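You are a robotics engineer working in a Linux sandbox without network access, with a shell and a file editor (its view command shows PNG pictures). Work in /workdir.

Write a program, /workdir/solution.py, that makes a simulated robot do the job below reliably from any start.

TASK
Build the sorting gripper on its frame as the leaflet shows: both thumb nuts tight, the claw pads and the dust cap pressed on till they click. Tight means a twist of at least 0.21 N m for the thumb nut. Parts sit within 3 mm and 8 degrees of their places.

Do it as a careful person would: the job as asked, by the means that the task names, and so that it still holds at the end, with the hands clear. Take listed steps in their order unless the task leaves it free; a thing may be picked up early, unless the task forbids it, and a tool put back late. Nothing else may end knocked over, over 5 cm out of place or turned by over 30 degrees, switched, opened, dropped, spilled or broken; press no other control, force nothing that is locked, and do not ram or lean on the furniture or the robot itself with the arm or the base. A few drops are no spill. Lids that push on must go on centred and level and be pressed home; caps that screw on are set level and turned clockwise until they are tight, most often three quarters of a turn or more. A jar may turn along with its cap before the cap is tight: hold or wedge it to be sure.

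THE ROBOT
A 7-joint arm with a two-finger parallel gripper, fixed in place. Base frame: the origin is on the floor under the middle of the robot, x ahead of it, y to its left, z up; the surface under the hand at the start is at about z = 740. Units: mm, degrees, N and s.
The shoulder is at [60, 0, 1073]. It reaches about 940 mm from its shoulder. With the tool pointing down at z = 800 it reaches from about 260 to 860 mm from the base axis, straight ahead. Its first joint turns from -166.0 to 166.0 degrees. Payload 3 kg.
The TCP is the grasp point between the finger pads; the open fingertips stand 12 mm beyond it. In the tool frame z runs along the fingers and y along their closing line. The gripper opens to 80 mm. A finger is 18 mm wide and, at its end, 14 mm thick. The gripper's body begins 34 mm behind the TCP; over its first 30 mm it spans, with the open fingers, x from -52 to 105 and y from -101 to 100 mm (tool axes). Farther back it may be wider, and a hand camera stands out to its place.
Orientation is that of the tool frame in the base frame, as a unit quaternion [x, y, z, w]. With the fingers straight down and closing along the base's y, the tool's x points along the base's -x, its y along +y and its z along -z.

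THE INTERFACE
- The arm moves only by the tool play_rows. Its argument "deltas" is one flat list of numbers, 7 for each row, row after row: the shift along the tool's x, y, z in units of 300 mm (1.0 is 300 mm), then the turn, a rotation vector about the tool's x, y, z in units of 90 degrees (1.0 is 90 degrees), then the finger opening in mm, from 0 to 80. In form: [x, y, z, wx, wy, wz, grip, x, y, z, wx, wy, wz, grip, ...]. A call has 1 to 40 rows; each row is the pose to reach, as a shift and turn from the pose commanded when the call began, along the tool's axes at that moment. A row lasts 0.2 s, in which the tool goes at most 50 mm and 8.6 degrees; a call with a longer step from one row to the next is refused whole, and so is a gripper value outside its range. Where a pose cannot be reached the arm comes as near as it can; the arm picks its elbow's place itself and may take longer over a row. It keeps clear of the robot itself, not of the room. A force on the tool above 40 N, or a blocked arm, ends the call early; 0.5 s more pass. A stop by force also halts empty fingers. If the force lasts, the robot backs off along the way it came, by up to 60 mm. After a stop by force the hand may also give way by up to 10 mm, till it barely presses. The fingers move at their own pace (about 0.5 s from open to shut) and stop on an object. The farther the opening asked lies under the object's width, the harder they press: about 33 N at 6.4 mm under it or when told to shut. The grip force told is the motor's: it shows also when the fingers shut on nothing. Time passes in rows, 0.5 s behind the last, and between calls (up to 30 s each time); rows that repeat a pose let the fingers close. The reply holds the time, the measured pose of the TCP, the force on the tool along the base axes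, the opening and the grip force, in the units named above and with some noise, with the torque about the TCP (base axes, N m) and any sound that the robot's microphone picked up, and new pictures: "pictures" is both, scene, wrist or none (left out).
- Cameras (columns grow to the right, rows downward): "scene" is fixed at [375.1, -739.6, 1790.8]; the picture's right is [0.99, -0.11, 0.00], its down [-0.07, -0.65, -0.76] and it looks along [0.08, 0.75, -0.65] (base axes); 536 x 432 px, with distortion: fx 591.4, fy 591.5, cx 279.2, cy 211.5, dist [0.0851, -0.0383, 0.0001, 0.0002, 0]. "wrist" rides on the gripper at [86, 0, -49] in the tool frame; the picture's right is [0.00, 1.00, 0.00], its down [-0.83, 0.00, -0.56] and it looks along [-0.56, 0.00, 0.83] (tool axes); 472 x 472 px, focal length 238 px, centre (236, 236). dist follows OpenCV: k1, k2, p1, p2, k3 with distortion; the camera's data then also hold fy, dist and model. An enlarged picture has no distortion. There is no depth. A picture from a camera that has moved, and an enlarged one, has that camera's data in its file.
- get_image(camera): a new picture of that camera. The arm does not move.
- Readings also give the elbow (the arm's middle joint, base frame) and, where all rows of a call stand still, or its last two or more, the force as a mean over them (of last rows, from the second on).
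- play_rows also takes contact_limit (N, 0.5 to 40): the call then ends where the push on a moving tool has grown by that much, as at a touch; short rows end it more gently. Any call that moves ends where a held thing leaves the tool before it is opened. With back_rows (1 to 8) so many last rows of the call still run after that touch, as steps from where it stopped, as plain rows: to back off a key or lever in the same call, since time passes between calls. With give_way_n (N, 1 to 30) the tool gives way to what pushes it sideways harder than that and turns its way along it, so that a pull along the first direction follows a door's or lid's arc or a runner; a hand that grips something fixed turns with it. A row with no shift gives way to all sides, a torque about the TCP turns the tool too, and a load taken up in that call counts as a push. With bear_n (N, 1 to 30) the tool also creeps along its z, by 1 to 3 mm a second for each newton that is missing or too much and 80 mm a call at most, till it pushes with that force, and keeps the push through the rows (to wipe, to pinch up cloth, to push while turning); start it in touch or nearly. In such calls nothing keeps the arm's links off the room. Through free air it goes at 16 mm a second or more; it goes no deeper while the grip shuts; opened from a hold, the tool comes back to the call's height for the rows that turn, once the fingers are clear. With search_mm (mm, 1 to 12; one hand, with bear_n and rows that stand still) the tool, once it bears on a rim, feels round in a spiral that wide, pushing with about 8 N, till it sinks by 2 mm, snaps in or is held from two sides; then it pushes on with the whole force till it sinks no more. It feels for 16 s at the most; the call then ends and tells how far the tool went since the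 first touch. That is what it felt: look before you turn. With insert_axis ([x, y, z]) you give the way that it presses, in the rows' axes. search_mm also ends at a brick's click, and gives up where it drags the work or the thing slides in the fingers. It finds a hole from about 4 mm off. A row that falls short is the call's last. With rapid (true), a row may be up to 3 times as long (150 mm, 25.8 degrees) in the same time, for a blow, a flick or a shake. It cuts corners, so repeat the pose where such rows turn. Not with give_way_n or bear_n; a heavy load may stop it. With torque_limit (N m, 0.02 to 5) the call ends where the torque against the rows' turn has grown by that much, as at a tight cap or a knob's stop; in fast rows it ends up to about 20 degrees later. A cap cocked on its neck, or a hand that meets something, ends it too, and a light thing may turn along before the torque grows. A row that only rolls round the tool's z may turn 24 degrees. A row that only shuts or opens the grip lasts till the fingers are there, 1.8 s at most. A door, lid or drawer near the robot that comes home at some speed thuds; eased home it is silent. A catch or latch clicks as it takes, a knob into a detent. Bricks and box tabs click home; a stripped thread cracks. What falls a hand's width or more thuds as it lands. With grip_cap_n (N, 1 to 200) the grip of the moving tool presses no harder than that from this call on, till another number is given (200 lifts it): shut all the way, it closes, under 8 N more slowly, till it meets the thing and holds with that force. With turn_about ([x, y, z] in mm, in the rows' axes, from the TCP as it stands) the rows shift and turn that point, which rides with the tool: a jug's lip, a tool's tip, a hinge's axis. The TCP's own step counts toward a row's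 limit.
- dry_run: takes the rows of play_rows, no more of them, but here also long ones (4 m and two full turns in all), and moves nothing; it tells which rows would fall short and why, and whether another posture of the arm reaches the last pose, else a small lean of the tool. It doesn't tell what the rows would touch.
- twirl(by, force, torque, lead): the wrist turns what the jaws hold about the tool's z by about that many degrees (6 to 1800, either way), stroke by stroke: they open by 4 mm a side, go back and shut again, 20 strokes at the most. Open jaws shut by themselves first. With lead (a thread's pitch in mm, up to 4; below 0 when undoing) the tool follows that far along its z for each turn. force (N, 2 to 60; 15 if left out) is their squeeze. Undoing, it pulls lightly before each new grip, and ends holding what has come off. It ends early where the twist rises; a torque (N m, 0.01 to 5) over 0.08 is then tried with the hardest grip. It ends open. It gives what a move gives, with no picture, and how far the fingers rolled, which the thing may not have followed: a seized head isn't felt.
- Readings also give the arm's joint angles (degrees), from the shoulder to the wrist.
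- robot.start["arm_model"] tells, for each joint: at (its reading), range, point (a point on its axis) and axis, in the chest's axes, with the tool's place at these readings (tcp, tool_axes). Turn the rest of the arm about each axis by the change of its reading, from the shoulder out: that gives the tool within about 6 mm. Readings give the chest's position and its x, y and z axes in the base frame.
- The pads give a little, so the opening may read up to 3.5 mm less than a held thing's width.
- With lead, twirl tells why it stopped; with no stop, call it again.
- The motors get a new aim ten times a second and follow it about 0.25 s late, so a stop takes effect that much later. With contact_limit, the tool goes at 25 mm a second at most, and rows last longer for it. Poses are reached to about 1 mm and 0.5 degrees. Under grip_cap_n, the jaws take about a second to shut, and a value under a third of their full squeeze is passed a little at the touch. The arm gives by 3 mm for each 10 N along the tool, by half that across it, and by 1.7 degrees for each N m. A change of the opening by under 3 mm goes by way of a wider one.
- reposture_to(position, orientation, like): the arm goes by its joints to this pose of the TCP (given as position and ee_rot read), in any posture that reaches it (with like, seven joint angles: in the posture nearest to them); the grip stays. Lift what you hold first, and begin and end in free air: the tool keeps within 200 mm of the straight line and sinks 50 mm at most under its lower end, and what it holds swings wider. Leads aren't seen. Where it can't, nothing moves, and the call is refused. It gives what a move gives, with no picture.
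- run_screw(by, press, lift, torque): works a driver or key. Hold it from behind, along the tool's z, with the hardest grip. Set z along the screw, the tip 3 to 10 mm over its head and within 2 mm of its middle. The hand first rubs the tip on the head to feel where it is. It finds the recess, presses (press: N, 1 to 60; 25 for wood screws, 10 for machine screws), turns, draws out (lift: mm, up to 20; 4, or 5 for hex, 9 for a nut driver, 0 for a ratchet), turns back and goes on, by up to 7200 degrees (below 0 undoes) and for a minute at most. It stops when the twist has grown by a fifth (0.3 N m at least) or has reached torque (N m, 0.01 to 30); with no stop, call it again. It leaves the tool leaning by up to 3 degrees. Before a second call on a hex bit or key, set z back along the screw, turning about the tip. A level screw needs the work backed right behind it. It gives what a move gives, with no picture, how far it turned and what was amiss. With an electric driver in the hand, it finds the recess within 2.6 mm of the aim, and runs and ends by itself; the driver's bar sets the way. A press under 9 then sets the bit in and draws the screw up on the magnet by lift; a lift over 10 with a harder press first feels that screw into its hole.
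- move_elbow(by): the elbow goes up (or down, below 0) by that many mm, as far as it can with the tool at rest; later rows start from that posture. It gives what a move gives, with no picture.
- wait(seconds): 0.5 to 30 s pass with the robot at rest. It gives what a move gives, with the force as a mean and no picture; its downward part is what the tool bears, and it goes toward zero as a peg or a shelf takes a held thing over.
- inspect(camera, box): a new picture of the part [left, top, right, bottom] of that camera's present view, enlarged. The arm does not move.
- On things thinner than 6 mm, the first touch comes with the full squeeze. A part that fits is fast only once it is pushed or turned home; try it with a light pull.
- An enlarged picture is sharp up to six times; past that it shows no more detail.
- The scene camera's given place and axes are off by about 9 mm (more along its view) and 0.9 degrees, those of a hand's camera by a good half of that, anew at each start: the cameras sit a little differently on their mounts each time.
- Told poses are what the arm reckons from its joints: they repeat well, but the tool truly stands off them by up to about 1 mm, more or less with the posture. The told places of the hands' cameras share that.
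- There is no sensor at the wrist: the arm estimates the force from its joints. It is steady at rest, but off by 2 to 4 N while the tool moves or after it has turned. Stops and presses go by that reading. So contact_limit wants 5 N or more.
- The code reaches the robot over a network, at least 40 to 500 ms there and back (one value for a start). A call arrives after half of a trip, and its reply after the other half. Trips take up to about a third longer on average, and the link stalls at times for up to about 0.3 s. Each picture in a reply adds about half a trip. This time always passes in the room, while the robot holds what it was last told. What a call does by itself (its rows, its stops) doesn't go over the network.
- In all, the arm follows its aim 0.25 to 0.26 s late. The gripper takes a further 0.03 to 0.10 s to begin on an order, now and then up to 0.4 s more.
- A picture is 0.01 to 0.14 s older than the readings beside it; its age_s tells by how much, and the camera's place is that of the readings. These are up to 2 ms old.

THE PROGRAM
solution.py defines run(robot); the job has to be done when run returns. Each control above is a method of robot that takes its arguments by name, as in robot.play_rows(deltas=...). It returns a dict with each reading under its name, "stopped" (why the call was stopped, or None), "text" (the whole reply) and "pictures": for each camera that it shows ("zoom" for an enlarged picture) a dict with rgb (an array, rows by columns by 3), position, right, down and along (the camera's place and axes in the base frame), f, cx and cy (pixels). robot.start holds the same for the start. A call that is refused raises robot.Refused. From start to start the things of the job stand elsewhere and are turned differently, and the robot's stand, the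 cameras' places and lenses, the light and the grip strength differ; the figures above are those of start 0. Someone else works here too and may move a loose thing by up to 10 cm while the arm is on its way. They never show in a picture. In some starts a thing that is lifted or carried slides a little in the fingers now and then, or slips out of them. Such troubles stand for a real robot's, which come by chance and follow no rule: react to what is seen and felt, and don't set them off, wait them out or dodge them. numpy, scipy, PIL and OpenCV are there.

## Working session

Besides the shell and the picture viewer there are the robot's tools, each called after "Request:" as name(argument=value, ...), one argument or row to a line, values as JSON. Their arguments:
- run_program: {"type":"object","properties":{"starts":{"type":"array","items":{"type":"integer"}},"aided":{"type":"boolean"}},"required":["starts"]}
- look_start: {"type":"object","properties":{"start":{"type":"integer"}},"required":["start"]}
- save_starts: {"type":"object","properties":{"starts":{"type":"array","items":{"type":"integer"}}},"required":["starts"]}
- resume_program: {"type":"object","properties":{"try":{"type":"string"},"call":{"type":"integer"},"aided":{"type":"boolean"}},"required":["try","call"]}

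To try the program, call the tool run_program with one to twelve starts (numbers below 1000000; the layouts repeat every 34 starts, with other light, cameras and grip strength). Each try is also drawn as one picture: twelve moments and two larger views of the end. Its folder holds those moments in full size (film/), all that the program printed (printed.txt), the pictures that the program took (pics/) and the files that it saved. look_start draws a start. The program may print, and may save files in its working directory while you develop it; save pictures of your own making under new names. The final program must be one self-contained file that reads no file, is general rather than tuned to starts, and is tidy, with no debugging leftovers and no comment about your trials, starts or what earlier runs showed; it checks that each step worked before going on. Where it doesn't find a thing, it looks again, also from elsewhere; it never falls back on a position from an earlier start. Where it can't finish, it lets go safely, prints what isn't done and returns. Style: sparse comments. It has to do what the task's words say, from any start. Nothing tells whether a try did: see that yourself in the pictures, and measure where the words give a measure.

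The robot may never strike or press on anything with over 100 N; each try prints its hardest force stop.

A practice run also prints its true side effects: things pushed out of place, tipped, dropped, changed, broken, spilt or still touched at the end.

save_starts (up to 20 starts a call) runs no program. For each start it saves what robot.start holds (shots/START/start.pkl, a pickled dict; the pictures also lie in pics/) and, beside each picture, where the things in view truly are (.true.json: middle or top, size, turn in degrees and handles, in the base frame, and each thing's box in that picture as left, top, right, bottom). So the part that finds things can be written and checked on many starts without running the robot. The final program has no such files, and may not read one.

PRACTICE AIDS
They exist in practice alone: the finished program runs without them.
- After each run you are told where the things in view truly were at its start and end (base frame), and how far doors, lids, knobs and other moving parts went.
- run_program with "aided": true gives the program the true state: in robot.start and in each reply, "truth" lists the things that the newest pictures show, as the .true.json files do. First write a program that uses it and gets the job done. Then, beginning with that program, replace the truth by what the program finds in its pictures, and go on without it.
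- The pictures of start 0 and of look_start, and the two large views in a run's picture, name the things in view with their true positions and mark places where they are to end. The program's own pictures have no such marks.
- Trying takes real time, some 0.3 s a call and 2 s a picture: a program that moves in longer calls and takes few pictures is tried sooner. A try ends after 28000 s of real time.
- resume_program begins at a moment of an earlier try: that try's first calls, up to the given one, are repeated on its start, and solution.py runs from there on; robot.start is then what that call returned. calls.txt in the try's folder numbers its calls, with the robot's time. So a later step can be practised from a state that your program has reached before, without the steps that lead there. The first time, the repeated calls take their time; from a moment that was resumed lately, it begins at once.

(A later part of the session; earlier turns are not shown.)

Request:
run_program(
  starts=[68,69,71,72,73,76,77,78,89,91,93,96],
)

```text
start 68: the program ran to its end; ended at 846 s after 424 calls; force stops 0; side effects: none; picture: runs/027_start68/film.png
truly, at the start (base frame, mm): flanged bush middle [419.0, 630.0, 749.0], turned -6.0 degrees; left claw middle [269.0, 509.0, 755.0], turned -45.0 degrees; drive link middle [626.0, 318.0, 745.0], turned -141.0 degrees; post spacer middle [137.0, 419.0, 749.0], turned -53.0 degrees; flanged bush middle [554.0, 347.0, 749.0], turned -13.0 degrees; right claw middle [462.0, 197.0, 755.0], turned -51.0 degrees; drive link middle [826.0, 66.0, 745.0], turned 139.0 degrees; post spacer middle [22.0, 501.0, 749.0], turned 3.0 degrees; drive yoke middle [652.0, 56.0, 755.0], turned -133.0 degrees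; cover plate middle [185.0, 673.0, 754.0], turned -97.0 degrees; claw pad middle [494.0, 25.0, 749.0], turned 153.0 degrees; thumb nut middle [603.0, 205.0, 748.0], turned -73.0 degrees; claw pad middle [753.0, 315.0, 749.0], turned 90.0 degrees; thumb nut middle [477.0, 91.0, 748.0], turned 109.0 degrees; dust cap middle [636.0, 128.0, 748.0], turned -31.0 degrees
truly, at the end (base frame, mm): left claw middle [313.0, 387.0, 784.0], turned -45.0 degrees; right claw middle [387.0, 313.0, 784.0], turned -45.0 degrees; drive link middle [469.0, 405.0, 788.0], turned -86.0 degrees; cover plate middle [429.0, 430.0, 815.0], turned -45.0 degrees; claw pad middle [273.0, 331.0, 780.0], turned 135.0 degrees; thumb nut middle [364.0, 421.0, 815.0], turned 15.0 degrees; claw pad middle [331.0, 273.0, 780.0], turned 135.0 degrees; thumb nut middle [421.0, 364.0, 815.0], turned 166.0 degrees; dust cap middle [507.0, 507.0, 815.0], turned -23.0 degrees
The gripper is built.

start 69: the program ran to its end; ended at 909 s after 464 calls; force stops 0; side effects: none; picture: runs/027_start69/film.png
truly, at the start (base frame, mm): flanged bush middle [737.0, 322.0, 749.0], turned 34.0 degrees; left claw middle [539.0, 373.0, 755.0], turned -95.0 degrees; drive link middle [772.0, -75.0, 745.0], turned -56.0 degrees; post spacer middle [436.0, 472.0, 749.0], turned -85.0 degrees; flanged bush middle [375.0, -178.0, 749.0], turned -100.0 degrees; right claw middle [536.0, -15.0, 755.0], turned 86.0 degrees; drive link middle [647.0, -256.0, 745.0], turned 90.0 degrees; post spacer middle [382.0, 528.0, 749.0], turned 25.0 degrees; drive yoke middle [376.0, -111.0, 755.0], turned -28.0 degrees; cover plate middle [590.0, 514.0, 754.0], turned 170.0 degrees; claw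 pad middle [553.0, -153.0, 749.0], turned -134.0 degrees; thumb nut middle [457.0, -134.0, 748.0], turned -99.0 degrees; claw pad middle [815.0, -169.0, 749.0], turned -167.0 degrees; thumb nut middle [600.0, -253.0, 748.0], turned 48.0 degrees; dust cap middle [691.0, -102.0, 748.0], turned 152.0 degrees
truly, at the end (base frame, mm): left claw middle [494.0, 202.0, 784.0], turned -90.0 degrees; drive link middle [617.0, 194.0, 788.0], turned -50.0 degrees; right claw middle [495.0, 98.0, 784.0], turned -90.0 degrees; drive link middle [618.0, 105.0, 788.0], turned -130.0 degrees; cover plate middle [608.0, 150.0, 815.0], turned -90.0 degrees; claw pad middle [427.0, 190.0, 780.0], turned -91.0 degrees; thumb nut middle [555.0, 190.0, 815.0], turned 2.0 degrees; claw pad middle [428.0, 109.0, 780.0], turned -91.0 degrees; thumb nut middle [555.0, 110.0, 815.0], turned 154.0 degrees; dust cap middle [717.0, 150.0, 815.0], turned 142.0 degrees
The gripper is built.

start 71: the program ran to its end; ended at 781 s after 432 calls; force stops 0; side effects: none; picture: runs/027_start71/film.png
truly, at the start (base frame, mm): flanged bush middle [343.0, 288.0, 749.0], turned 153.0 degrees; left claw middle [494.0, 229.0, 755.0], turned -86.0 degrees; drive link middle [447.0, -470.0, 745.0], turned 78.0 degrees; post spacer middle [325.0, 413.0, 749.0], turned 65.0 degrees; flanged bush middle [676.0, -399.0, 749.0], turned -55.0 degrees; right claw middle [523.0, -119.0, 755.0], turned -82.0 degrees; drive link middle [531.0, -221.0, 745.0], turned -3.0 degrees; post spacer middle [565.0, 318.0, 749.0], turned -75.0 degrees; drive yoke middle [518.0, -354.0, 755.0], turned -13.0 degrees; cover plate middle [497.0, 514.0, 754.0], turned 101.0 degrees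; claw pad middle [597.0, -386.0, 749.0], turned 6.0 degrees; thumb nut middle [604.0, -310.0, 748.0], turned -165.0 degrees; claw pad middle [346.0, -122.0, 749.0], turned 95.0 degrees; thumb nut middle [782.0, -204.0, 748.0], turned -163.0 degrees; dust cap middle [368.0, -170.0, 748.0], turned 96.0 degrees
truly, at the end (base frame, mm): left claw middle [444.0, 102.0, 784.0], turned -90.0 degrees; drive link middle [568.0, 6.0, 788.0], turned -131.0 degrees; right claw middle [445.0, -2.0, 784.0], turned -90.0 degrees; cover plate middle [558.0, 49.0, 815.0], turned -91.0 degrees; claw pad middle [378.0, 9.0, 780.0], turned 90.0 degrees; thumb nut middle [505.0, 10.0, 815.0], turned -90.0 degrees; claw pad middle [377.0, 91.0, 780.0], turned 89.0 degrees; thumb nut middle [505.0, 90.0, 815.0], turned -60.0 degrees; dust cap middle [667.0, 50.0, 815.0], turned 127.0 degrees
The gripper is built.

start 72: the program ran to its end; ended at 922 s after 470 calls; force stops 2, the hardest at 40 N; side effects: none; picture: runs/027_start72/film.png
truly, at the start (base frame, mm): flanged bush middle [324.0, 234.0, 749.0], turned 127.0 degrees; left claw middle [609.0, 322.0, 755.0], turned 86.0 degrees; drive link middle [668.0, -289.0, 745.0], turned 164.0 degrees; post spacer middle [374.0, 239.0, 749.0], turned 94.0 degrees; flanged bush middle [677.0, -34.0, 749.0], turned 17.0 degrees; right claw middle [488.0, -89.0, 755.0], turned -103.0 degrees; drive link middle [350.0, -295.0, 745.0], turned 173.0 degrees; post spacer middle [605.0, 508.0, 749.0], turned -4.0 degrees; drive yoke middle [542.0, -204.0, 755.0], turned -31.0 degrees; cover plate middle [364.0, 551.0, 754.0], turned -53.0 degrees; claw pad middle [510.0, -289.0, 749.0], turned 175.0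 degrees; thumb nut middle [442.0, -205.0, 748.0], turned 56.0 degrees; claw pad middle [394.0, -378.0, 749.0], turned 64.0 degrees; thumb nut middle [651.0, -91.0, 748.0], turned 61.0 degrees; dust cap middle [701.0, -143.0, 748.0], turned -167.0 degrees
truly, at the end (base frame, mm): left claw middle [445.0, 151.0, 784.0], turned -90.0 degrees; drive link middle [568.0, 143.0, 788.0], turned 130.0 degrees; right claw middle [445.0, 48.0, 784.0], turned -90.0 degrees; drive link middle [567.0, 55.0, 788.0], turned -131.0 degrees; cover plate middle [559.0, 99.0, 815.0], turned -90.0 degrees; claw pad middle [377.0, 140.0, 780.0], turned -90.0 degrees; thumb nut middle [505.0, 60.0, 815.0], turned 153.0 degrees; claw pad middle [377.0, 59.0, 780.0], turned 90.0 degrees; thumb nut middle [505.0, 140.0, 815.0], turned 150.0 degrees; dust cap middle [667.0, 100.0, 815.0], turned -177.0 degrees
The gripper is built.

start 73: the program ran to its end; ended at 1196 s after 643 calls; force stops 0; side effects: none; picture: runs/027_start73/film.png
truly, at the start (base frame, mm): flanged bush middle [486.0, 684.0, 749.0], turned -126.0 degrees; left claw middle [344.0, 588.0, 755.0], turned -60.0 degrees; drive link middle [675.0, 216.0, 745.0], turned -44.0 degrees; post spacer middle [194.0, 492.0, 749.0], turned -19.0 degrees; flanged bush middle [734.0, 264.0, 749.0], turned -56.0 degrees; right claw middle [604.0, 328.0, 755.0], turned -42.0 degrees; drive link middle [652.0, 23.0, 745.0], turned 124.0 degrees; post spacer middle [106.0, 707.0, 749.0], turned 112.0 degrees; drive yoke middle [818.0, 124.0, 755.0], turned -25.0 degrees; cover plate middle [252.0, 781.0, 754.0], turned 94.0 degrees; claw pad middle [586.0, 188.0, 749.0], turned -107.0 degrees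; thumb nut middle [735.0, 447.0, 748.0], turned -12.0 degrees; claw pad middle [755.0, 201.0, 749.0], turned -26.0 degrees; thumb nut middle [839.0, 242.0, 748.0], turned -157.0 degrees; dust cap middle [761.0, 322.0, 748.0], turned 102.0 degrees
truly, at the end (base frame, mm): left claw middle [384.0, 456.0, 784.0], turned -45.0 degrees; drive link middle [476.0, 539.0, 788.0], turned -3.0 degrees; right claw middle [457.0, 384.0, 784.0], turned -45.0 degrees; drive link middle [538.0, 477.0, 788.0], turned -86.0 degrees; cover plate middle [501.0, 501.0, 815.0], turned -45.0 degrees; claw pad middle [344.0, 400.0, 780.0], turned -45.0 degrees; thumb nut middle [435.0, 492.0, 815.0], turned 50.0 degrees; claw pad middle [401.0, 345.0, 780.0], turned -45.0 degrees; thumb nut middle [491.0, 435.0, 815.0], turned -46.0 degrees; dust cap middle [577.0, 578.0, 815.0], turned 110.0 degrees
left bush: it slipped out of the fingers
left bush: it slipped out of the fingers
right bush: it slipped out of the fingers
right link: the fingers missed it
The gripper is built.

start 76: the program ran to its end; ended at 783 s after 425 calls; force stops 0; side effects: none; picture: runs/027_start76/film.png
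truly, at the start (base frame, mm): flanged bush middle [441.0, 581.0, 749.0], turned 71.0 degrees; left claw middle [319.0, 461.0, 755.0], turned -25.0 degrees; drive link middle [589.0, 24.0, 745.0], turned 70.0 degrees; post spacer middle [351.0, 710.0, 749.0], turned 132.0 degrees; flanged bush middle [706.0, 347.0, 749.0], turned 123.0 degrees; right claw middle [579.0, 245.0, 755.0], turned -57.0 degrees; drive link middle [768.0, 238.0, 745.0], turned -92.0 degrees; post spacer middle [146.0, 527.0, 749.0], turned 77.0 degrees; drive yoke middle [647.0, 166.0, 755.0], turned -94.0 degrees; cover plate middle [219.0, 661.0, 754.0], turned -133.0 degrees; claw pad middle [776.0, 24.0, 749.0], turned 178.0 degrees; thumb nut middle [458.0, 143.0, 748.0], turned -107.0 degrees; claw pad middle [721.0, -112.0, 749.0], turned -127.0 degrees; thumb nut middle [723.0, 75.0, 748.0], turned 119.0 degrees; dust cap middle [647.0, -114.0, 748.0], turned 111.0 degrees
truly, at the end (base frame, mm): left claw middle [348.0, 351.0, 784.0], turned -45.0 degrees; drive link middle [503.0, 371.0, 788.0], turned 94.0 degrees; right claw middle [422.0, 278.0, 784.0], turned -44.0 degrees; drive link middle [441.0, 433.0, 788.0], turned 175.0 degrees; drive yoke middle [488.0, 417.0, 784.0], turned -45.0 degrees; cover plate middle [465.0, 394.0, 815.0], turned -45.0 degrees; claw pad middle [309.0, 295.0, 780.0], turned 135.0 degrees; thumb nut middle [399.0, 386.0, 815.0], turned -16.0 degrees; claw pad middle [367.0, 238.0, 780.0], turned -45.0 degrees; thumb nut middle [456.0, 329.0, 815.0], turned -137.0 degrees; dust cap middle [542.0, 472.0, 815.0], turned 152.0 degrees; leaflet middle [664.0, 593.0, 873.0], turned -45.0 degrees
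The gripper is built.

start 77: the program ran to its end; ended at 1243 s after 604 calls; force stops 0; side effects: none; picture: runs/027_start77/film.png
truly, at the start (base frame, mm): flanged bush middle [90.0, 634.0, 749.0], turned -54.0 degrees; left claw middle [243.0, 598.0, 755.0], turned 168.0 degrees; drive link middle [739.0, 97.0, 745.0], turned -110.0 degrees; post spacer middle [10.0, 580.0, 749.0], turned -63.0 degrees; flanged bush middle [715.0, 344.0, 749.0], turned 44.0 degrees; right claw middle [517.0, 366.0, 755.0], turned -49.0 degrees; drive link middle [839.0, 295.0, 745.0], turned 152.0 degrees; post spacer middle [122.0, 488.0, 749.0], turned 168.0 degrees; drive yoke middle [542.0, 265.0, 755.0], turned 157.0 degrees; cover plate middle [156.0, 812.0, 754.0], turned -73.0 degrees; claw pad middle [485.0, 223.0, 749.0], turned -9.0 degrees; thumb nut middle [650.0, 357.0, 748.0], turned 16.0 degrees; claw pad middle [416.0, 213.0, 749.0], turned 48.0 degrees; thumb nut middle [687.0, 412.0, 748.0], turned 59.0 degrees; dust cap middle [685.0, 277.0, 748.0], turned -116.0 degrees; leaflet middle [686.0, 640.0, 873.0], turned -38.0 degrees
truly, at the end (base frame, mm): left claw middle [313.0, 457.0, 784.0], turned -45.0 degrees; post spacer middle [420.0, 435.0, 792.0], turned -131.0 degrees; right claw middle [386.0, 384.0, 784.0], turned -45.0 degrees; drive link middle [405.0, 538.0, 788.0], turned -5.0 degrees; post spacer middle [364.0, 492.0, 792.0], turned 112.0 degrees; drive yoke middle [452.0, 523.0, 784.0], turned 134.0 degrees; cover plate middle [430.0, 501.0, 815.0], turned -45.0 degrees; claw pad middle [331.0, 344.0, 780.0], turned -46.0 degrees; thumb nut middle [364.0, 491.0, 815.0], turned 107.0 degrees; claw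 pad middle [273.0, 402.0, 780.0], turned -46.0 degrees; thumb nut middle [421.0, 435.0, 815.0], turned 131.0 degrees; dust cap middle [507.0, 578.0, 815.0], turned -112.0 degrees; leaflet middle [686.0, 640.0, 873.0], turned -38.0 degrees
left link: it slipped out of the fingers
left link: it is not where it was
right link: it slipped out of the fingers
cover: it slipped out of the fingers
The gripper is built.

start 78: the program ran to its end; ended at 929 s after 486 calls; force stops 0; side effects: none; picture: runs/027_start78/film.png
truly, at the start (base frame, mm): flanged bush middle [720.0, 241.0, 749.0], turned -147.0 degrees; left claw middle [423.0, 270.0, 755.0], turned -47.0 degrees; drive link middle [619.0, -229.0, 745.0], turned 101.0 degrees; post spacer middle [630.0, 321.0, 749.0], turned 165.0 degrees; flanged bush middle [708.0, -314.0, 749.0], turned -44.0 degrees; right claw middle [539.0, -77.0, 755.0], turned -90.0 degrees; drive link middle [414.0, -330.0, 745.0], turned 89.0 degrees; post spacer middle [783.0, 371.0, 749.0], turned 179.0 degrees; drive yoke middle [709.0, -146.0, 755.0], turned -178.0 degrees; cover plate middle [459.0, 503.0, 754.0], turned 160.0 degrees; claw pad middle [802.0, -207.0, 749.0], turned 15.0 degrees; thumb nut middle [552.0, -186.0, 748.0], turned -159.0 degrees; claw pad middle [678.0, -229.0, 749.0], turned 88.0 degrees; thumb nut middle [439.0, -210.0, 748.0], turned 35.0 degrees; dust cap middle [522.0, -19.0, 748.0], turned 14.0 degrees
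truly, at the end (base frame, mm): left claw middle [495.0, 151.0, 784.0], turned -90.0 degrees; drive link middle [618.0, 144.0, 788.0], turned 130.0 degrees; right claw middle [494.0, 48.0, 784.0], turned -90.0 degrees; drive link middle [617.0, 56.0, 788.0], turned -131.0 degrees; cover plate middle [608.0, 100.0, 815.0], turned -90.0 degrees; claw pad middle [426.0, 59.0, 780.0], turned 90.0 degrees; thumb nut middle [555.0, 140.0, 815.0], turned -60.0 degrees; claw pad middle [428.0, 139.0, 780.0], turned 90.0 degrees; thumb nut middle [555.0, 60.0, 815.0], turned 116.0 degrees; dust cap middle [717.0, 100.0, 815.0], turned -76.0 degrees; leaflet middle [897.0, 112.0, 873.0], turned -99.0 degrees
left pad: it is not where it was
The gripper is built.

start 89: the program ran to its end; ended at 1085 s after 488 calls; force stops 0; side effects: none; picture: runs/027_start89/film.png
truly, at the start (base frame, mm): flanged bush middle [748.0, 251.0, 749.0], turned -43.0 degrees; left claw middle [548.0, 273.0, 755.0], turned -89.0 degrees; drive link middle [410.0, -187.0, 745.0], turned 48.0 degrees; post spacer middle [418.0, 341.0, 749.0], turned -152.0 degrees; flanged bush middle [649.0, -191.0, 749.0], turned -93.0 degrees; right claw middle [629.0, -81.0, 755.0], turned -100.0 degrees; drive link middle [530.0, -446.0, 745.0], turned -108.0 degrees; post spacer middle [480.0, 374.0, 749.0], turned 67.0 degrees; drive yoke middle [560.0, -210.0, 755.0], turned 67.0 degrees; cover plate middle [691.0, 424.0, 754.0], turned -3.0 degrees; claw pad middle [511.0, -347.0, 749.0], turned -31.0 degrees; thumb nut middle [753.0, -283.0, 748.0], turned -36.0 degrees; claw pad middle [426.0, -42.0, 749.0], turned 149.0 degrees; thumb nut middle [593.0, -380.0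, 748.0], turned 65.0 degrees; dust cap middle [495.0, -205.0, 748.0], turned 47.0 degrees; leaflet middle [924.0, 93.0, 873.0], turned -90.0 degrees
truly, at the end (base frame, mm): left claw middle [495.0, 151.0, 784.0], turned -90.0 degrees; right claw middle [494.0, 48.0, 784.0], turned -89.0 degrees; drive link middle [618.0, 56.0, 788.0], turned 49.0 degrees; cover plate middle [608.0, 99.0, 815.0], turned -90.0 degrees; claw pad middle [427.0, 59.0, 780.0], turned -90.0 degrees; thumb nut middle [555.0, 140.0, 815.0], turned 64.0 degrees; claw pad middle [427.0, 140.0, 780.0], turned 90.0 degrees; thumb nut middle [555.0, 60.0, 815.0], turned 156.0 degrees; dust cap middle [717.0, 100.0, 815.0], turned 52.0 degrees
left bush: it slipped out of the fingers
The gripper is built.

start 91: the program ran to its end; ended at 1015 s after 493 calls; force stops 0; side effects: none; picture: runs/027_start91/film.png
truly, at the start (base frame, mm): flanged bush middle [212.0, 504.0, 749.0], turned -21.0 degrees; left claw middle [18.0, 565.0, 755.0], turned -118.0 degrees; drive link middle [439.0, 113.0, 745.0], turned -13.0 degrees; post spacer middle [257.0, 551.0, 749.0], turned 19.0 degrees; flanged bush middle [779.0, 424.0, 749.0], turned -116.0 degrees; right claw middle [443.0, 263.0, 755.0], turned -48.0 degrees; drive link middle [716.0, 318.0, 745.0], turned 72.0 degrees; post spacer middle [309.0, 655.0, 749.0], turned 53.0 degrees; drive yoke middle [579.0, 129.0, 755.0], turned -56.0 degrees; cover plate middle [164.0, 732.0, 754.0], turned -115.0 degrees; claw pad middle [717.0, 219.0, 749.0], turned 25.0 degrees; thumb nut middle [609.0, 57.0, 748.0], turned -45.0 degrees; claw pad middle [728.0, 19.0, 749.0], turned -94.0 degrees; thumb nut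 middle [581.0, 375.0, 748.0], turned -135.0 degrees; dust cap middle [623.0, 328.0, 748.0], turned -92.0 degrees
truly, at the end (base frame, mm): left claw middle [277.0, 422.0, 784.0], turned -45.0 degrees; drive link middle [432.0, 441.0, 788.0], turned 94.0 degrees; right claw middle [351.0, 348.0, 784.0], turned -45.0 degrees; drive link middle [370.0, 504.0, 788.0], turned -4.0 degrees; cover plate middle [395.0, 465.0, 815.0], turned -44.0 degrees; claw pad middle [237.0, 366.0, 780.0], turned -46.0 degrees; thumb nut middle [385.0, 400.0, 815.0], turned 44.0 degrees; claw pad middle [295.0, 308.0, 780.0], turned -45.0 degrees; thumb nut middle [329.0, 456.0, 815.0], turned -44.0 degrees; dust cap middle [472.0, 542.0, 815.0], turned -96.0 degrees; leaflet middle [598.0, 676.0, 873.0], turned -40.0 degrees
The gripper is built.

start 93: the program ran to its end; ended at 1116 s after 527 calls; force stops 0; side effects: none; picture: runs/027_start93/film.png
truly, at the start (base frame, mm): flanged bush middle [655.0, 223.0, 749.0], turned -98.0 degrees; left claw middle [577.0, 331.0, 755.0], turned 72.0 degrees; drive link middle [346.0, -237.0, 745.0], turned -159.0 degrees; post spacer middle [412.0, 340.0, 749.0], turned -2.0 degrees; flanged bush middle [697.0, -71.0, 749.0], turned 119.0 degrees; right claw middle [493.0, -60.0, 755.0], turned 80.0 degrees; drive link middle [350.0, -349.0, 745.0], turned -88.0 degrees; post spacer middle [331.0, 282.0, 749.0], turned 5.0 degrees; drive yoke middle [509.0, -193.0, 755.0], turned 101.0 degrees; cover plate middle [633.0, 547.0, 754.0], turned 34.0 degrees; claw pad middle [584.0, -261.0, 749.0], turned 172.0 degrees; thumb nut middle [459.0, -266.0, 748.0], turned 151.0 degrees; claw pad middle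 [425.0, -358.0, 749.0], turned -127.0 degrees; thumb nut middle [677.0, -174.0, 748.0], turned -66.0 degrees; dust cap middle [506.0, -359.0, 748.0], turned -133.0 degrees
truly, at the end (base frame, mm): left claw middle [444.0, 152.0, 784.0], turned -90.0 degrees; drive link middle [568.0, 144.0, 788.0], turned 131.0 degrees; right claw middle [445.0, 48.0, 784.0], turned -90.0 degrees; drive link middle [567.0, 56.0, 788.0], turned 49.0 degrees; post spacer middle [505.0, 60.0, 792.0], turned -69.0 degrees; cover plate middle [558.0, 100.0, 815.0], turned -90.0 degrees; claw pad middle [376.0, 141.0, 780.0], turned 89.0 degrees; thumb nut middle [505.0, 60.0, 815.0], turned -122.0 degrees; claw pad middle [377.0, 59.0, 780.0], turned -91.0 degrees; thumb nut middle [505.0, 140.0, 815.0], turned 34.0 degrees; dust cap middle [667.0, 100.0, 815.0], turned -116.0 degrees
right claw: it is not where it was
left nut: it slipped out of the fingers
The gripper is built.

start 96: the program ran to its end; ended at 891 s after 506 calls; force stops 0; side effects: none; picture: runs/027_start96/film.png
truly, at the start (base frame, mm): flanged bush middle [617.0, 361.0, 749.0], turned 4.0 degrees; left claw middle [571.0, 276.0, 755.0], turned -91.0 degrees; drive link middle [652.0, -397.0, 745.0], turned -23.0 degrees; post spacer middle [478.0, 557.0, 749.0], turned 143.0 degrees; flanged bush middle [724.0, -47.0, 749.0], turned 53.0 degrees; right claw middle [581.0, -145.0, 755.0], turned 9.0 degrees; drive link middle [381.0, -260.0, 745.0], turned 51.0 degrees; post spacer middle [373.0, 245.0, 749.0], turned -99.0 degrees; drive yoke middle [462.0, -327.0, 755.0], turned -164.0 degrees; cover plate middle [704.0, 493.0, 754.0], turned 164.0 degrees; claw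 pad middle [413.0, -116.0, 749.0], turned -179.0 degrees; thumb nut middle [685.0, -109.0, 748.0], turned 92.0 degrees; claw pad middle [555.0, -298.0, 749.0], turned -40.0 degrees; thumb nut middle [678.0, -203.0, 748.0], turned -1.0 degrees; dust cap middle [373.0, -45.0, 748.0], turned 121.0 degrees
truly, at the end (base frame, mm): left claw middle [495.0, 152.0, 784.0], turned -90.0 degrees; drive link middle [618.0, 55.0, 788.0], turned 50.0 degrees; right claw middle [495.0, 48.0, 784.0], turned -90.0 degrees; cover plate middle [609.0, 99.0, 815.0], turned -90.0 degrees; claw pad middle [427.0, 141.0, 780.0], turned 89.0 degrees; thumb nut middle [555.0, 140.0, 815.0], turned -174.0 degrees; claw pad middle [428.0, 60.0, 780.0], turned -91.0 degrees; thumb nut middle [555.0, 60.0, 815.0], turned 61.0 degrees; dust cap middle [717.0, 100.0, 815.0], turned 103.0 degrees; leaflet middle [892.0, 35.0, 873.0], turned -88.0 degrees
right bush: it is not where it was
The gripper is built.
```

```bash
cd /workdir && ls && cat mk.sh && wc -l src/*.py dev/dbg.py && grep -B6 -A3 "passed its limit" runs/027_start72/log.txt | cut -c1-260
```

```text
clean.sh
dev
mk.sh
mont.py
pics
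runs
shots
solution.py
src
src_v1
src_v2
start0
cat src/*.py dev/dbg.py "$@" > solution.py && python3 -c "import solution" && date
  216 src/10_geom.py
   73 src/20_kit.py
   86 src/25_kinds.py
  153 src/30_fit.py
   82 src/35_search.py
  118 src/37_hunt.py
  205 src/40_arm.py
  301 src/50_bench.py
   77 src/55_find.py
  359 src/60_handle.py
  233 src/70_build.py
   28 dev/dbg.py
 1931 total
stroke 742.8 [ 0.23 -0.   14.73] -22 38.9 0.06 [-0.3, 1.0, 0.9]
stroke 748.6 [ 0.13  0.8  14.75] -22 38.9 -0.02 [2.6, -1.0, 1.4]
stroke 754.7 [ 0.13 -0.1  14.08] -22 38.9 -0.04 [1.1, 0.8, 0.0]
stroke 760.5 [ 0.23 -0.1  14.42] -22 38.9 0.1 [0.4, 0.1, 0.2]
stroke 766.2 [-0.67 -0.4  14.72] -22 38.9 0.09 [0.9, -0.4, 1.1]
wring [30.7 30.7 30.7 30.7 30.7 30.7 30.7 30.7 30.7 30.7 30.7 30.7 30.7 30.7 30.7] [-0.09 -0.18 -0.09 -0.17 -0.07  0.   -0.01 -0.06 -0.09 -0.06 -0.01  0.    0.06 -0.05  0.12] 0.17
   ~ 789.8 ['stopped in row 13: the force on the tool passed its limit at 40 N (the readings are from after the stop)'] [0.0, -0.8, -0.3]
stroke 791.2 [-1.17 -0.8  15.02] 50 39.3 -0.13 [0.0, 0.1, -0.9]
   ~ 793.5 ['stopped in row 5: the force on the tool passed its limit at 40 N (the readings are from after the stop)'] [-1.6, 0.5, -0.6]
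wring [38.  30.7 30.7 30.7 31.1 31.5 31.5 31.5 31.5 31.5 31.1 30.9 30.9 31.3 31.5] [-0.11 -0.28  0.13  0.42  0.18  0.32  0.12 -0.04  0.    0.09  0.05 -0.04  0.26  0.19  0.2 ] 0.5
placed 0.91 [ 0.63  1.15  0.5  -0.22 -0.5   3.64]
===== cap 815.1 [1.9, 4.5, 5.7, 147.2, -1.2, 28.5, -27.0]
```

```bash
cd /workdir && cat dev/dbg.py && cat src/70_build.py
```

```text
import pickle, time
np.set_printoptions(precision=2, suppress=True, linewidth=200)
KEPT = [0]
import builtins
PRINT = builtins.print
def debug(*a):
    with open('log.txt', 'a') as f: PRINT(*[round(x, 2) if isinstance(x, float) else x for x in a], file=f)
def print(*a):
    PRINT(*a); debug('!!!', *a)
def debug_keep(name, view, *extra):
    KEPT[0] += 1
    pic = dict(rgb=cv2.imencode('.png', view.rgb)[1], f=view.f, cx=view.centre[0] + .5, cy=view.centre[1] + .5, position=view.T[:3, 3], right=view.T[:3, 0], down=view.T[:3, 1], along=view.T[:3, 2])
    hand = [(2 * (abs(s[1].outline[:, 1]).min() + .3), T) for s, T in view.blockers[:1]]
    pickle.dump((pic, view.white, hand, extra), open(f'k{KEPT[0]:03d}_{name}.pkl', 'wb'))
USUAL = ('clock', 'position', 'ee_rot', 'contact_force', 'moment', 'grip_', 'joint', 'elbow', 'chest', 'mean', 'stops so')
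def debug_reply(r):
    odd = [l for l in r['text'].split('\n') if not l.startswith(USUAL) and 'mean' not in l]
    if odd: debug('   ~', r['clock'], [l.replace('the commanded pose', '|').split('; |')[0].replace('the force on the tool changed by as much as was asked', 'touch') for l in odd if not l.startswith('stops so')], r['contact_force'])
def d6(A, B):
    return np.r_[(inv(A) @ B)[:3, 3], turn_of(inv(A) @ B)]
def resumed(robot):
    robot.start['pictures'] = robot.get_image(camera='wrist')['pictures']
    b = Builder(robot)
    b.frame, b.mount, b.leaflet, b.white = F, M, L, W
    n = [s.name for s in STEPS].index(FIRST)
    for s in STEPS[:n]: b.fitted[s.name] = Part(s.kind, F @ s.seat)
    return b, STEPS[n:]


# ---------------------------------------------------------------- assembling

PITCH = 1.5
THREAD_START = 8.0
STROKE = 150.0
TIGHT = 0.21
NUT_GRIP = KINDS['nut'].grips[0]
NUT_OPENING = NUT_GRIP.width + RELEASE_GAP
CLICK_ON = ('pad', 'cap')


class Builder(Handler):
    def claw_for(self, step):
        return self.fitted[step.name.split()[0] + ' claw']

    def seat_of(self, step):
        """Where the part belongs; a link follows the pins of its claw and of the yoke."""
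        if step.kind.name != 'link':
            return self.frame @ step.seat
        s = np.sign(step.seat[0, 3])
        claw, yoke = inv(self.frame) @ self.claw_for(step).T, inv(self.frame) @ self.fitted['yoke'].T
        a = np.array([70 * s, 40]) + 16 * claw[:2, 2]
        b = apply(pose(0, 85, 0, wrap(yaw_of(yoke), 180)), (18 * s, 0, 0))[:2]
        return self.frame @ pose(*(a + b) / 2, step.seat[2, 3], bearing(b - a))

    def seen_from_here(self, step, seat):
        """The seat as the camera shows it from the present pose; a pad follows its claw."""
        shape, place, spread, claw = FRAME, self.frame, (1, 1, 0.5, 0, 0, 0.3), None
        if step.kind.name == 'pad':
            claw = self.claw_for(step)
            shape, place, spread = claw.kind.shape, self.frame @ pose(step.seat[0, 3], 0, 28.5), (0.7, 0.7, 0.3, 0, 0, 0.4)
        others = [p.solid for p in self.fitted.values() if p is not claw] + self.carried()
        T, score = fit(shape, place, [self.wide()], spread, (2, 1), 2, others)
        seen = T @ inv(place) @ seat
        debug('frame', score, (inv(self.frame) @ (seen - seat))[:3, 3])
        return seen if score > 0.55 and norm((seen - seat)[:3, 3]) < (2.2 if claw else 1.6) else seat

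    def insert(self, step):
        """Brings the held part over its seat and pushes it home. Returns the seat as it was aimed at."""
        arm, held = self.arm, self.held
        for _ in range(4):
            choice = self.seat_for(step, self.seat_of(step), inv(held.T), held.width, 0.2)
            if not choice:
                raise Setback('it has slid too far in the fingers')
            self.carry(raised(choice[0] @ inv(held.T), step.drop + 12))
            if self.look_in_hand() > 3:
                continue
            seat = self.seen_from_here(step, choice[0])
            goal = seat @ inv(held.T)
            for entry, above in product(step.entries, (6, 2)):
                if arm.lower(raised(goal, entry + above), 6, 20) > 2:
                    break
            self.check_held()
            if self.push_home(step, goal):
                return seat
            arm.move(raised(arm.T, goal[2, 3] + step.drop + 12 - arm.height), 50)
        raise Setback('it would not go onto its seat')

    def push_home(self, step, goal):
        """Lowers the held part to `goal`, feeling for the hole where it rests on a rim. True if it got there."""
        arm, name = self.arm, step.kind.name
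        allowed = 1.6 + THREAD_START * (name == 'nut')
        arm.heard = ''
        left = arm.lower(raised(goal, -1), 6, 12) - 1
        debug('in', d6(goal, arm.T))
        for hard in (22, 22, 30, 30):
            self.check_held()
            if self.clicked() if name in CLICK_ON else left < allowed:
                break
            arm.bear(8 if name not in CLICK_ON else 15 if left > 3 else hard, search_mm=3)
            left, before = arm.height - goal[2, 3], left
            debug('search', d6(goal, arm.T))
            if left > allowed:
                x, y, _ = ((arm.T - goal) @ self.held.T)[:3, 3]
                left = arm.lower(shifted(goal, (x, y, -1)), 6, 12) - 1
            if left > max(allowed, before - 1):
                break
        self.check_held()
        if name == 'nut':
            return left < allowed and self.start_thread()
        if name in CLICK_ON:
            return self.clicked() or (left < allowed and self.holds_fast())
        return left < allowed

    def clicked(self):
        return 'snap' in self.arm.heard or 'click' in self.arm.heard

    def holds_fast(self):
        """Tries the held part with a light pull."""
        before = self.arm.height
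        self.arm.move(raised(self.arm.T, 5.5), 15)
        debug('pull', self.arm.height - before, self.arm.reply['contact_force'])
        self.check_held()
        return self.arm.height - before < 1.5

    def start_thread(self):
        """Turns the nut on under a light push. True if the thread has taken."""
        axis = pose(*(self.arm.T @ self.held.T)[:3, 3])
        self.arm.bear(8, [axis @ pose(yaw=-a) @ inv(axis) @ self.arm.T for a in np.linspace(0, STROKE, 21)])
        return self.holds_fast()

    def wound_back(self, centre, turn):
        """Poses that take the open hand round the nut by whole lobes, to about this turn of the wrist."""
        back = 30 * round((turn - wrist_turn(self.arm.T)) / 30)
        level = tool_at(*centre + UP * (NUT_GRIP.tip + TIP), heading_of(self.arm.T))
        return [level @ pose(yaw=-a) for a in np.linspace(0, back, abs(back) // 22 + 2)] + [level @ pose(yaw=-back)]

    def stroke(self, centre, sink):
        """One light stroke on the nut, from open fingers to open fingers."""
        back = self.wound_back(centre, 45 + STROKE / 2)
        forth = [back[-1] @ pose(0, 0, sink * t, STROKE * t) for t in [*np.linspace(0, 1, 9), 1]]
        openings = [NUT_OPENING] * len(back) + [0.0] * len(forth) + [NUT_OPENING]
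        if not self.arm.play(back + forth + forth[-1:], openings, grip_cap_n=16):
            self.arm.set_opening(NUT_OPENING)
        debug('stroke', self.arm.reply['clock'], self.arm.T[:3, 3] - centre, round(wrist_turn(self.arm.T)), self.arm.width, self.arm.torque, self.arm.reply['contact_force'])

    def wring(self, centre):
        """Turns on slowly with a hard grip. Once the nut stands, the fingers ride over its lobes.

        Returns the twist that it then withstood, or 0 if it still turns along."""
        arm, widths, torques = self.arm, [], []
        back = self.wound_back(centre, 75)
        arm.play(back + back[-1:], [NUT_OPENING] * len(back) + [0.0], grip_cap_n=40)
        for _ in range(15):
            widths.append(arm.width)
            torques.append(arm.torque)
            arm.play([arm.T @ pose(yaw=3.5)])
        arm.set_opening(NUT_OPENING)
        debug('wring', np.array(widths), np.array(torques), np.ptp(np.convolve(torques, [0.5, 0.5], 'valid')))
        if min(widths) < NUT_GRIP.width - 5:
            raise Lost('it is not on its post', centre)
        return np.ptp(np.convolve(torques, [0.5, 0.5], 'valid')) if np.ptp(widths[4:]) > 0.45 else 0.0

    def screw_down(self, seat, gap):
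        centre, sink = seat[:3, 3], PITCH * STROKE / 360
        for left in np.arange(gap, -1.5 * sink, -sink):
            self.stroke(centre + UP * max(left, sink), sink)
        for _ in range(8):
            if self.wring(centre) > TIGHT:
                return
            self.stroke(centre + UP * sink, 0)
        raise Lost('it did not get tight', centre)

    def check_seated(self, step, seat):
        self.arm.draw_back(55)
        self.arm.rest()
        part = Part(step.kind, seat)
        view = self.close_up(part.skin, 12)
        turns = (0, 10, 20) if step.kind.name == 'nut' else (0,)
        part.T, score = max((fit(step.kind.shape, seat @ pose(yaw=a), [view], (1, 1, 3, 1, 1, 5), (4, 2, 1),
                                 step.kind.step, self.solids()) for a in turns), key=lambda f: f[1])
        debug('placed', score, d6(seat, part.T))
        debug_keep('placed', view, step.kind.name, part.T)
        off = norm(part.middle - apply(seat, step.kind.middle))
        if score < 0.55 or off > 2.5 or tilt_of(part.T) > (7.5 if 'claw' in step.name else 5):
            raise Lost('it is not seen on its seat', part.middle)
        self.fitted[step.name] = part

    def seat_under(self, step, part):
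        """The step's seat, turned like the part, if the part already sits on its pins or posts."""
        seat, kind = self.seat_of(step), step.kind
        turn = yaw_of(inv(seat) @ part.T)
        seat = seat @ pose(yaw=turn - (wrap(turn, kind.period) if kind.period > 30 else 0))
        off = part.skin - apply(seat, kind.skin)
        return seat if norm(off[:, :2]).max() < 3.5 and -3 < off[:, 2].min() and off[:, 2].max() < step.drop - 1 else None

    def bring(self, step, part, grasps):
        """Gets the part onto its seat and lets it go. Returns the seat and how far above it the part stands."""
        seat = self.seat_under(step, part)
        if seat is not None:
            height = part.middle[2] - apply(seat, step.kind.middle)[2]
            if height < 2 and step.kind.name not in ('nut', *CLICK_ON):
                self.loose.remove(part)
                return seat, height
            grasp = self.best_grasp(grasps, part, part.T, 110, 0.2 * (step.kind.name == 'nut'))
            if grasp:
                self.seize(part, grasp)
        if not self.held:
            self.take(part, grasps)
            seat = self.insert(step)
        elif not self.push_home(step, raised(self.arm.T, -height)):
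            seat = self.insert(step)
        height = (self.arm.T @ self.held.T - seat)[2, 3]
        self.let_go()
        return seat, height

    def assemble(self, step):
        grasps, last_seen = self.seating_grasps(step), None
        for _ in range(8):
            debug('=====', step.name, self.arm.reply['clock'], self.arm.reply['joint angles'])
            try:
                if self.held:
                    last_seen = self.put_down(grasps).middle
                seat, height = self.bring(step, self.find(step, last_seen), grasps)
                if step.kind.name == 'nut':
                    self.screw_down(seat, height)
                self.check_seated(step, seat)
                return
            except (Setback, ValueError) as setback:
                print(f'{step.name}: {setback}')
                last_seen = setback.spot if isinstance(setback, Lost) else None
                if isinstance(setback, Missing):
                    break
        raise Setback(f'gave up on the {step.name}')

    def build(self):
        self.find_frame()
        self.calibrate()
        for station in STATIONS:
            if len(self.loose) < len(STEPS):
                with suppress(Setback):
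                    self.survey_from(*station)
        for step in STEPS:
            self.assemble(step)

    def withdraw(self):
        if self.held:
            self.put_down()
        if self.leaflet is not None:
            self.travel(self.over_frame(*REST))


def run(robot):
    builder = Builder(robot)
    for stage in (builder.build, builder.withdraw):
        try:
            stage()
        except Exception as trouble:
            print(f'Stopped: {trouble}')
    missing = [step.name for step in STEPS if step.name not in builder.fitted]
    print('Not done: ' + ', '.join(missing) if missing else 'The gripper is built.')
```

```bash
cd /workdir && grep -n -E "=====|wring|stroke|passed|pull|placed|!!!" runs/027_start72/log.txt | tail -70 | cut -c1-260
```

```text
7:===== left bush 99.5 [55.4, -0.3, -5.2, 118.8, -0.1, 61.2, 50.0]
15:placed 0.88 [ 0.24  0.76  0.1  -0.03 -0.15 -0.13]
16:===== right bush 168.7 [56.6, 14.8, -36.3, 143.4, 20.0, 26.0, 3.4]
25:placed 0.9 [-0.02 -0.05  0.46 -0.06 -0.07  0.09]
26:===== left claw 209.3 [24.4, 10.1, -15.6, 147.2, 5.8, 23.4, 3.4]
32:placed 0.85 [ 0.76  0.32  0.77  0.11 -4.08 -0.3 ]
33:===== right claw 248.8 [50.6, 10.8, -27.9, 148.3, 13.2, 22.7, 39.9]
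40:placed 0.86 [ 0.18 -0.44  0.88  0.01  2.52 -0.1 ]
41:===== yoke 282.5 [35.2, 7.2, -27.1, 153.2, 9.5, 20.5, -29.0]
48:placed 0.88 [0.24 0.3  0.23 0.47 0.18 0.17]
49:===== left link 312.8 [44.6, 23.8, -32.5, 128.9, 23.1, 32.9, -5.7]
55:placed 0.85 [ 0.21 -0.07  0.45  2.42  0.88  0.25]
56:===== right link 344.8 [61.7, 25.2, -43.8, 130.6, 31.2, 34.5, 43.8]
64:placed 0.88 [ 0.81  0.05 -0.32 -1.14  0.78 -0.34]
65:===== left spacer 383.9 [12.4, 15.5, -5.9, 135.7, 2.8, 28.8, -44.7]
72:placed 0.87 [ 0.46  0.25  0.02 -0.27  0.07  0.95]
73:===== right spacer 421.2 [32.8, 10.4, -14.5, 143.7, 6.0, 26.6, 13.0]
80:placed 0.87 [-0.    0.31  0.23 -0.19  0.08  0.61]
81:===== cover 456.1 [23.4, 8.0, -15.0, 147.1, 4.9, 25.4, 4.1]
89:placed 0.84 [ 0.64  0.61 -0.83  0.05 -0.08 -0.4 ]
90:===== left nut 491.1 [21.8, 11.6, -10.2, 136.5, 4.3, 32.1, 7.9]
99:pull 0.0 [5.4, 2.7, -4.3]
100:stroke 535.0 [ 0.62 -0.63 17.25] -32 38.6 0.09 [1.7, 0.8, 2.0]
101:stroke 541.0 [-0.28 -0.03 14.08] -32 38.9 0.05 [2.0, 1.1, 1.5]
102:stroke 546.8 [-0.28 -0.03 14.8 ] -32 38.9 0.13 [2.4, 2.0, 1.9]
103:stroke 552.7 [ 0.72  0.47 13.93] -32 38.9 0.17 [2.1, 0.7, 2.6]
104:stroke 558.3 [-0.18  0.17 15.15] -32 38.9 0.15 [1.4, 0.6, 1.9]
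105:stroke 564.1 [-0.08 -0.03 13.98] -32 38.9 0.11 [1.5, 0.5, 2.0]
106:stroke 570.0 [-0.08  0.17 14.3 ] -32 38.9 0.02 [2.5, 1.7, 1.3]
107:stroke 575.6 [ 0.42 -0.23 14.03] -32 38.9 0.06 [0.9, 1.2, 1.1]
108:stroke 581.2 [-0.48 -0.13 14.35] -32 38.9 0.03 [2.7, 1.4, 1.4]
109:stroke 587.4 [ 0.62  0.47 14.38] -32 38.9 0.22 [1.7, 1.5, 1.3]
110:stroke 593.3 [-0.48 -0.53 14.54] -32 38.9 0.03 [1.5, 2.1, 2.3]
111:stroke 599.0 [-0.08  0.47 14.54] -32 38.9 0.1 [2.0, 1.8, 0.8]
112:stroke 604.9 [-0.18 -0.33 13.74] -32 38.9 0.05 [1.3, 3.0, 1.7]
113:wring [30.7 30.7 30.7 30.7 30.7 30.7 30.7 30.7 30.7 30.7 30.7 30.7 30.7 30.7 30.7] [-0.06 -0.14 -0.07 -0.01 -0.18 -0.21 -0.13 -0.08 -0.05 -0.08 -0.17 -0.2  -0.03 -0.13 -0.1 ] 0.16
114:stroke 630.9 [ 0.32 -0.93 15.34] -24 38.6 0.03 [1.5, 1.8, 1.6]
115:wring [31.3 31.1 30.7 31.1 31.3 31.5 31.5 31.5 31.5 31.3 30.9 30.7 31.1 31.5 31.5] [ 0.   -0.01  0.11  0.47  0.26  0.34  0.25  0.06  0.01  0.   -0.04  0.28  0.35  0.41  0.42] 0.44
116:placed 0.92 [ 0.2   1.4   0.36  0.43 -0.04  0.25]
117:===== right nut 655.0 [14.1, 6.6, 3.3, 143.9, -1.0, 29.7, -11.9]
125:pull 0.0 [4.2, 4.0, -6.8]
126:stroke 696.5 [ 0.73 -0.6  17.33] -22 38.6 0.06 [0.6, 0.1, 1.1]
127:stroke 702.1 [-0.57 -0.2  14.45] -22 38.9 0.1 [-0.6, 0.3, 0.6]
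128:stroke 708.3 [-0.07 -0.   14.78] -22 38.9 -0.01 [1.2, 0.4, 1.0]
129:stroke 714.1 [ 0.23 -0.   14.4 ] -22 38.9 0.09 [0.9, -0.2, 0.4]
130:stroke 719.6 [ 0.23 -0.3  13.93] -22 38.9 0.1 [1.7, 0.5, 0.3]
131:stroke 725.4 [-0.27  0.8  14.75] -22 38.9 0.16 [0.0, 0.5, 1.5]
132:stroke 731.1 [ 0.93 -1.1  14.28] -22 38.9 0.08 [1.7, 0.4, 0.5]
133:stroke 736.9 [-1.17 -0.   13.8 ] -22 38.9 0.12 [1.4, 0.4, -0.1]
134:stroke 742.8 [ 0.23 -0.   14.73] -22 38.9 0.06 [-0.3, 1.0, 0.9]
135:stroke 748.6 [ 0.13  0.8  14.75] -22 38.9 -0.02 [2.6, -1.0, 1.4]
136:stroke 754.7 [ 0.13 -0.1  14.08] -22 38.9 -0.04 [1.1, 0.8, 0.0]
137:stroke 760.5 [ 0.23 -0.1  14.42] -22 38.9 0.1 [0.4, 0.1, 0.2]
138:stroke 766.2 [-0.67 -0.4  14.72] -22 38.9 0.09 [0.9, -0.4, 1.1]
139:wring [30.7 30.7 30.7 30.7 30.7 30.7 30.7 30.7 30.7 30.7 30.7 30.7 30.7 30.7 30.7] [-0.09 -0.18 -0.09 -0.17 -0.07  0.   -0.01 -0.06 -0.09 -0.06 -0.01  0.    0.06 -0.05  0.12] 0.17
140:   ~ 789.8 ['stopped in row 13: the force on the tool passed its limit at 40 N (the readings are from after the stop)'] [0.0, -0.8, -0.3]
141:stroke 791.2 [-1.17 -0.8  15.02] 50 39.3 -0.13 [0.0, 0.1, -0.9]
142:   ~ 793.5 ['stopped in row 5: the force on the tool passed its limit at 40 N (the readings are from after the stop)'] [-1.6, 0.5, -0.6]
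143:wring [38.  30.7 30.7 30.7 31.1 31.5 31.5 31.5 31.5 31.5 31.1 30.9 30.9 31.3 31.5] [-0.11 -0.28  0.13  0.42  0.18  0.32  0.12 -0.04  0.    0.09  0.05 -0.04  0.26  0.19  0.2 ] 0.5
144:placed 0.91 [ 0.63  1.15  0.5  -0.22 -0.5   3.64]
145:===== cap 815.1 [1.9, 4.5, 5.7, 147.2, -1.2, 28.5, -27.0]
154:placed 0.92 [ 0.28  0.03 -0.17 -0.29  0.93  0.35]
155:===== left pad 851.1 [12.4, 26.0, -3.2, 113.7, 2.3, 39.6, 8.1]
162:placed 0.81 [ 0.43  0.37 -0.37  0.47 -0.6   0.16]
163:===== right pad 884.5 [26.2, -2.9, -2.6, 165.7, -2.0, 17.5, 25.8]
170:placed 0.81 [ 0.18 -0.3  -0.61 -0.61 -1.53 -0.13]
171:!!! The gripper is built.
```

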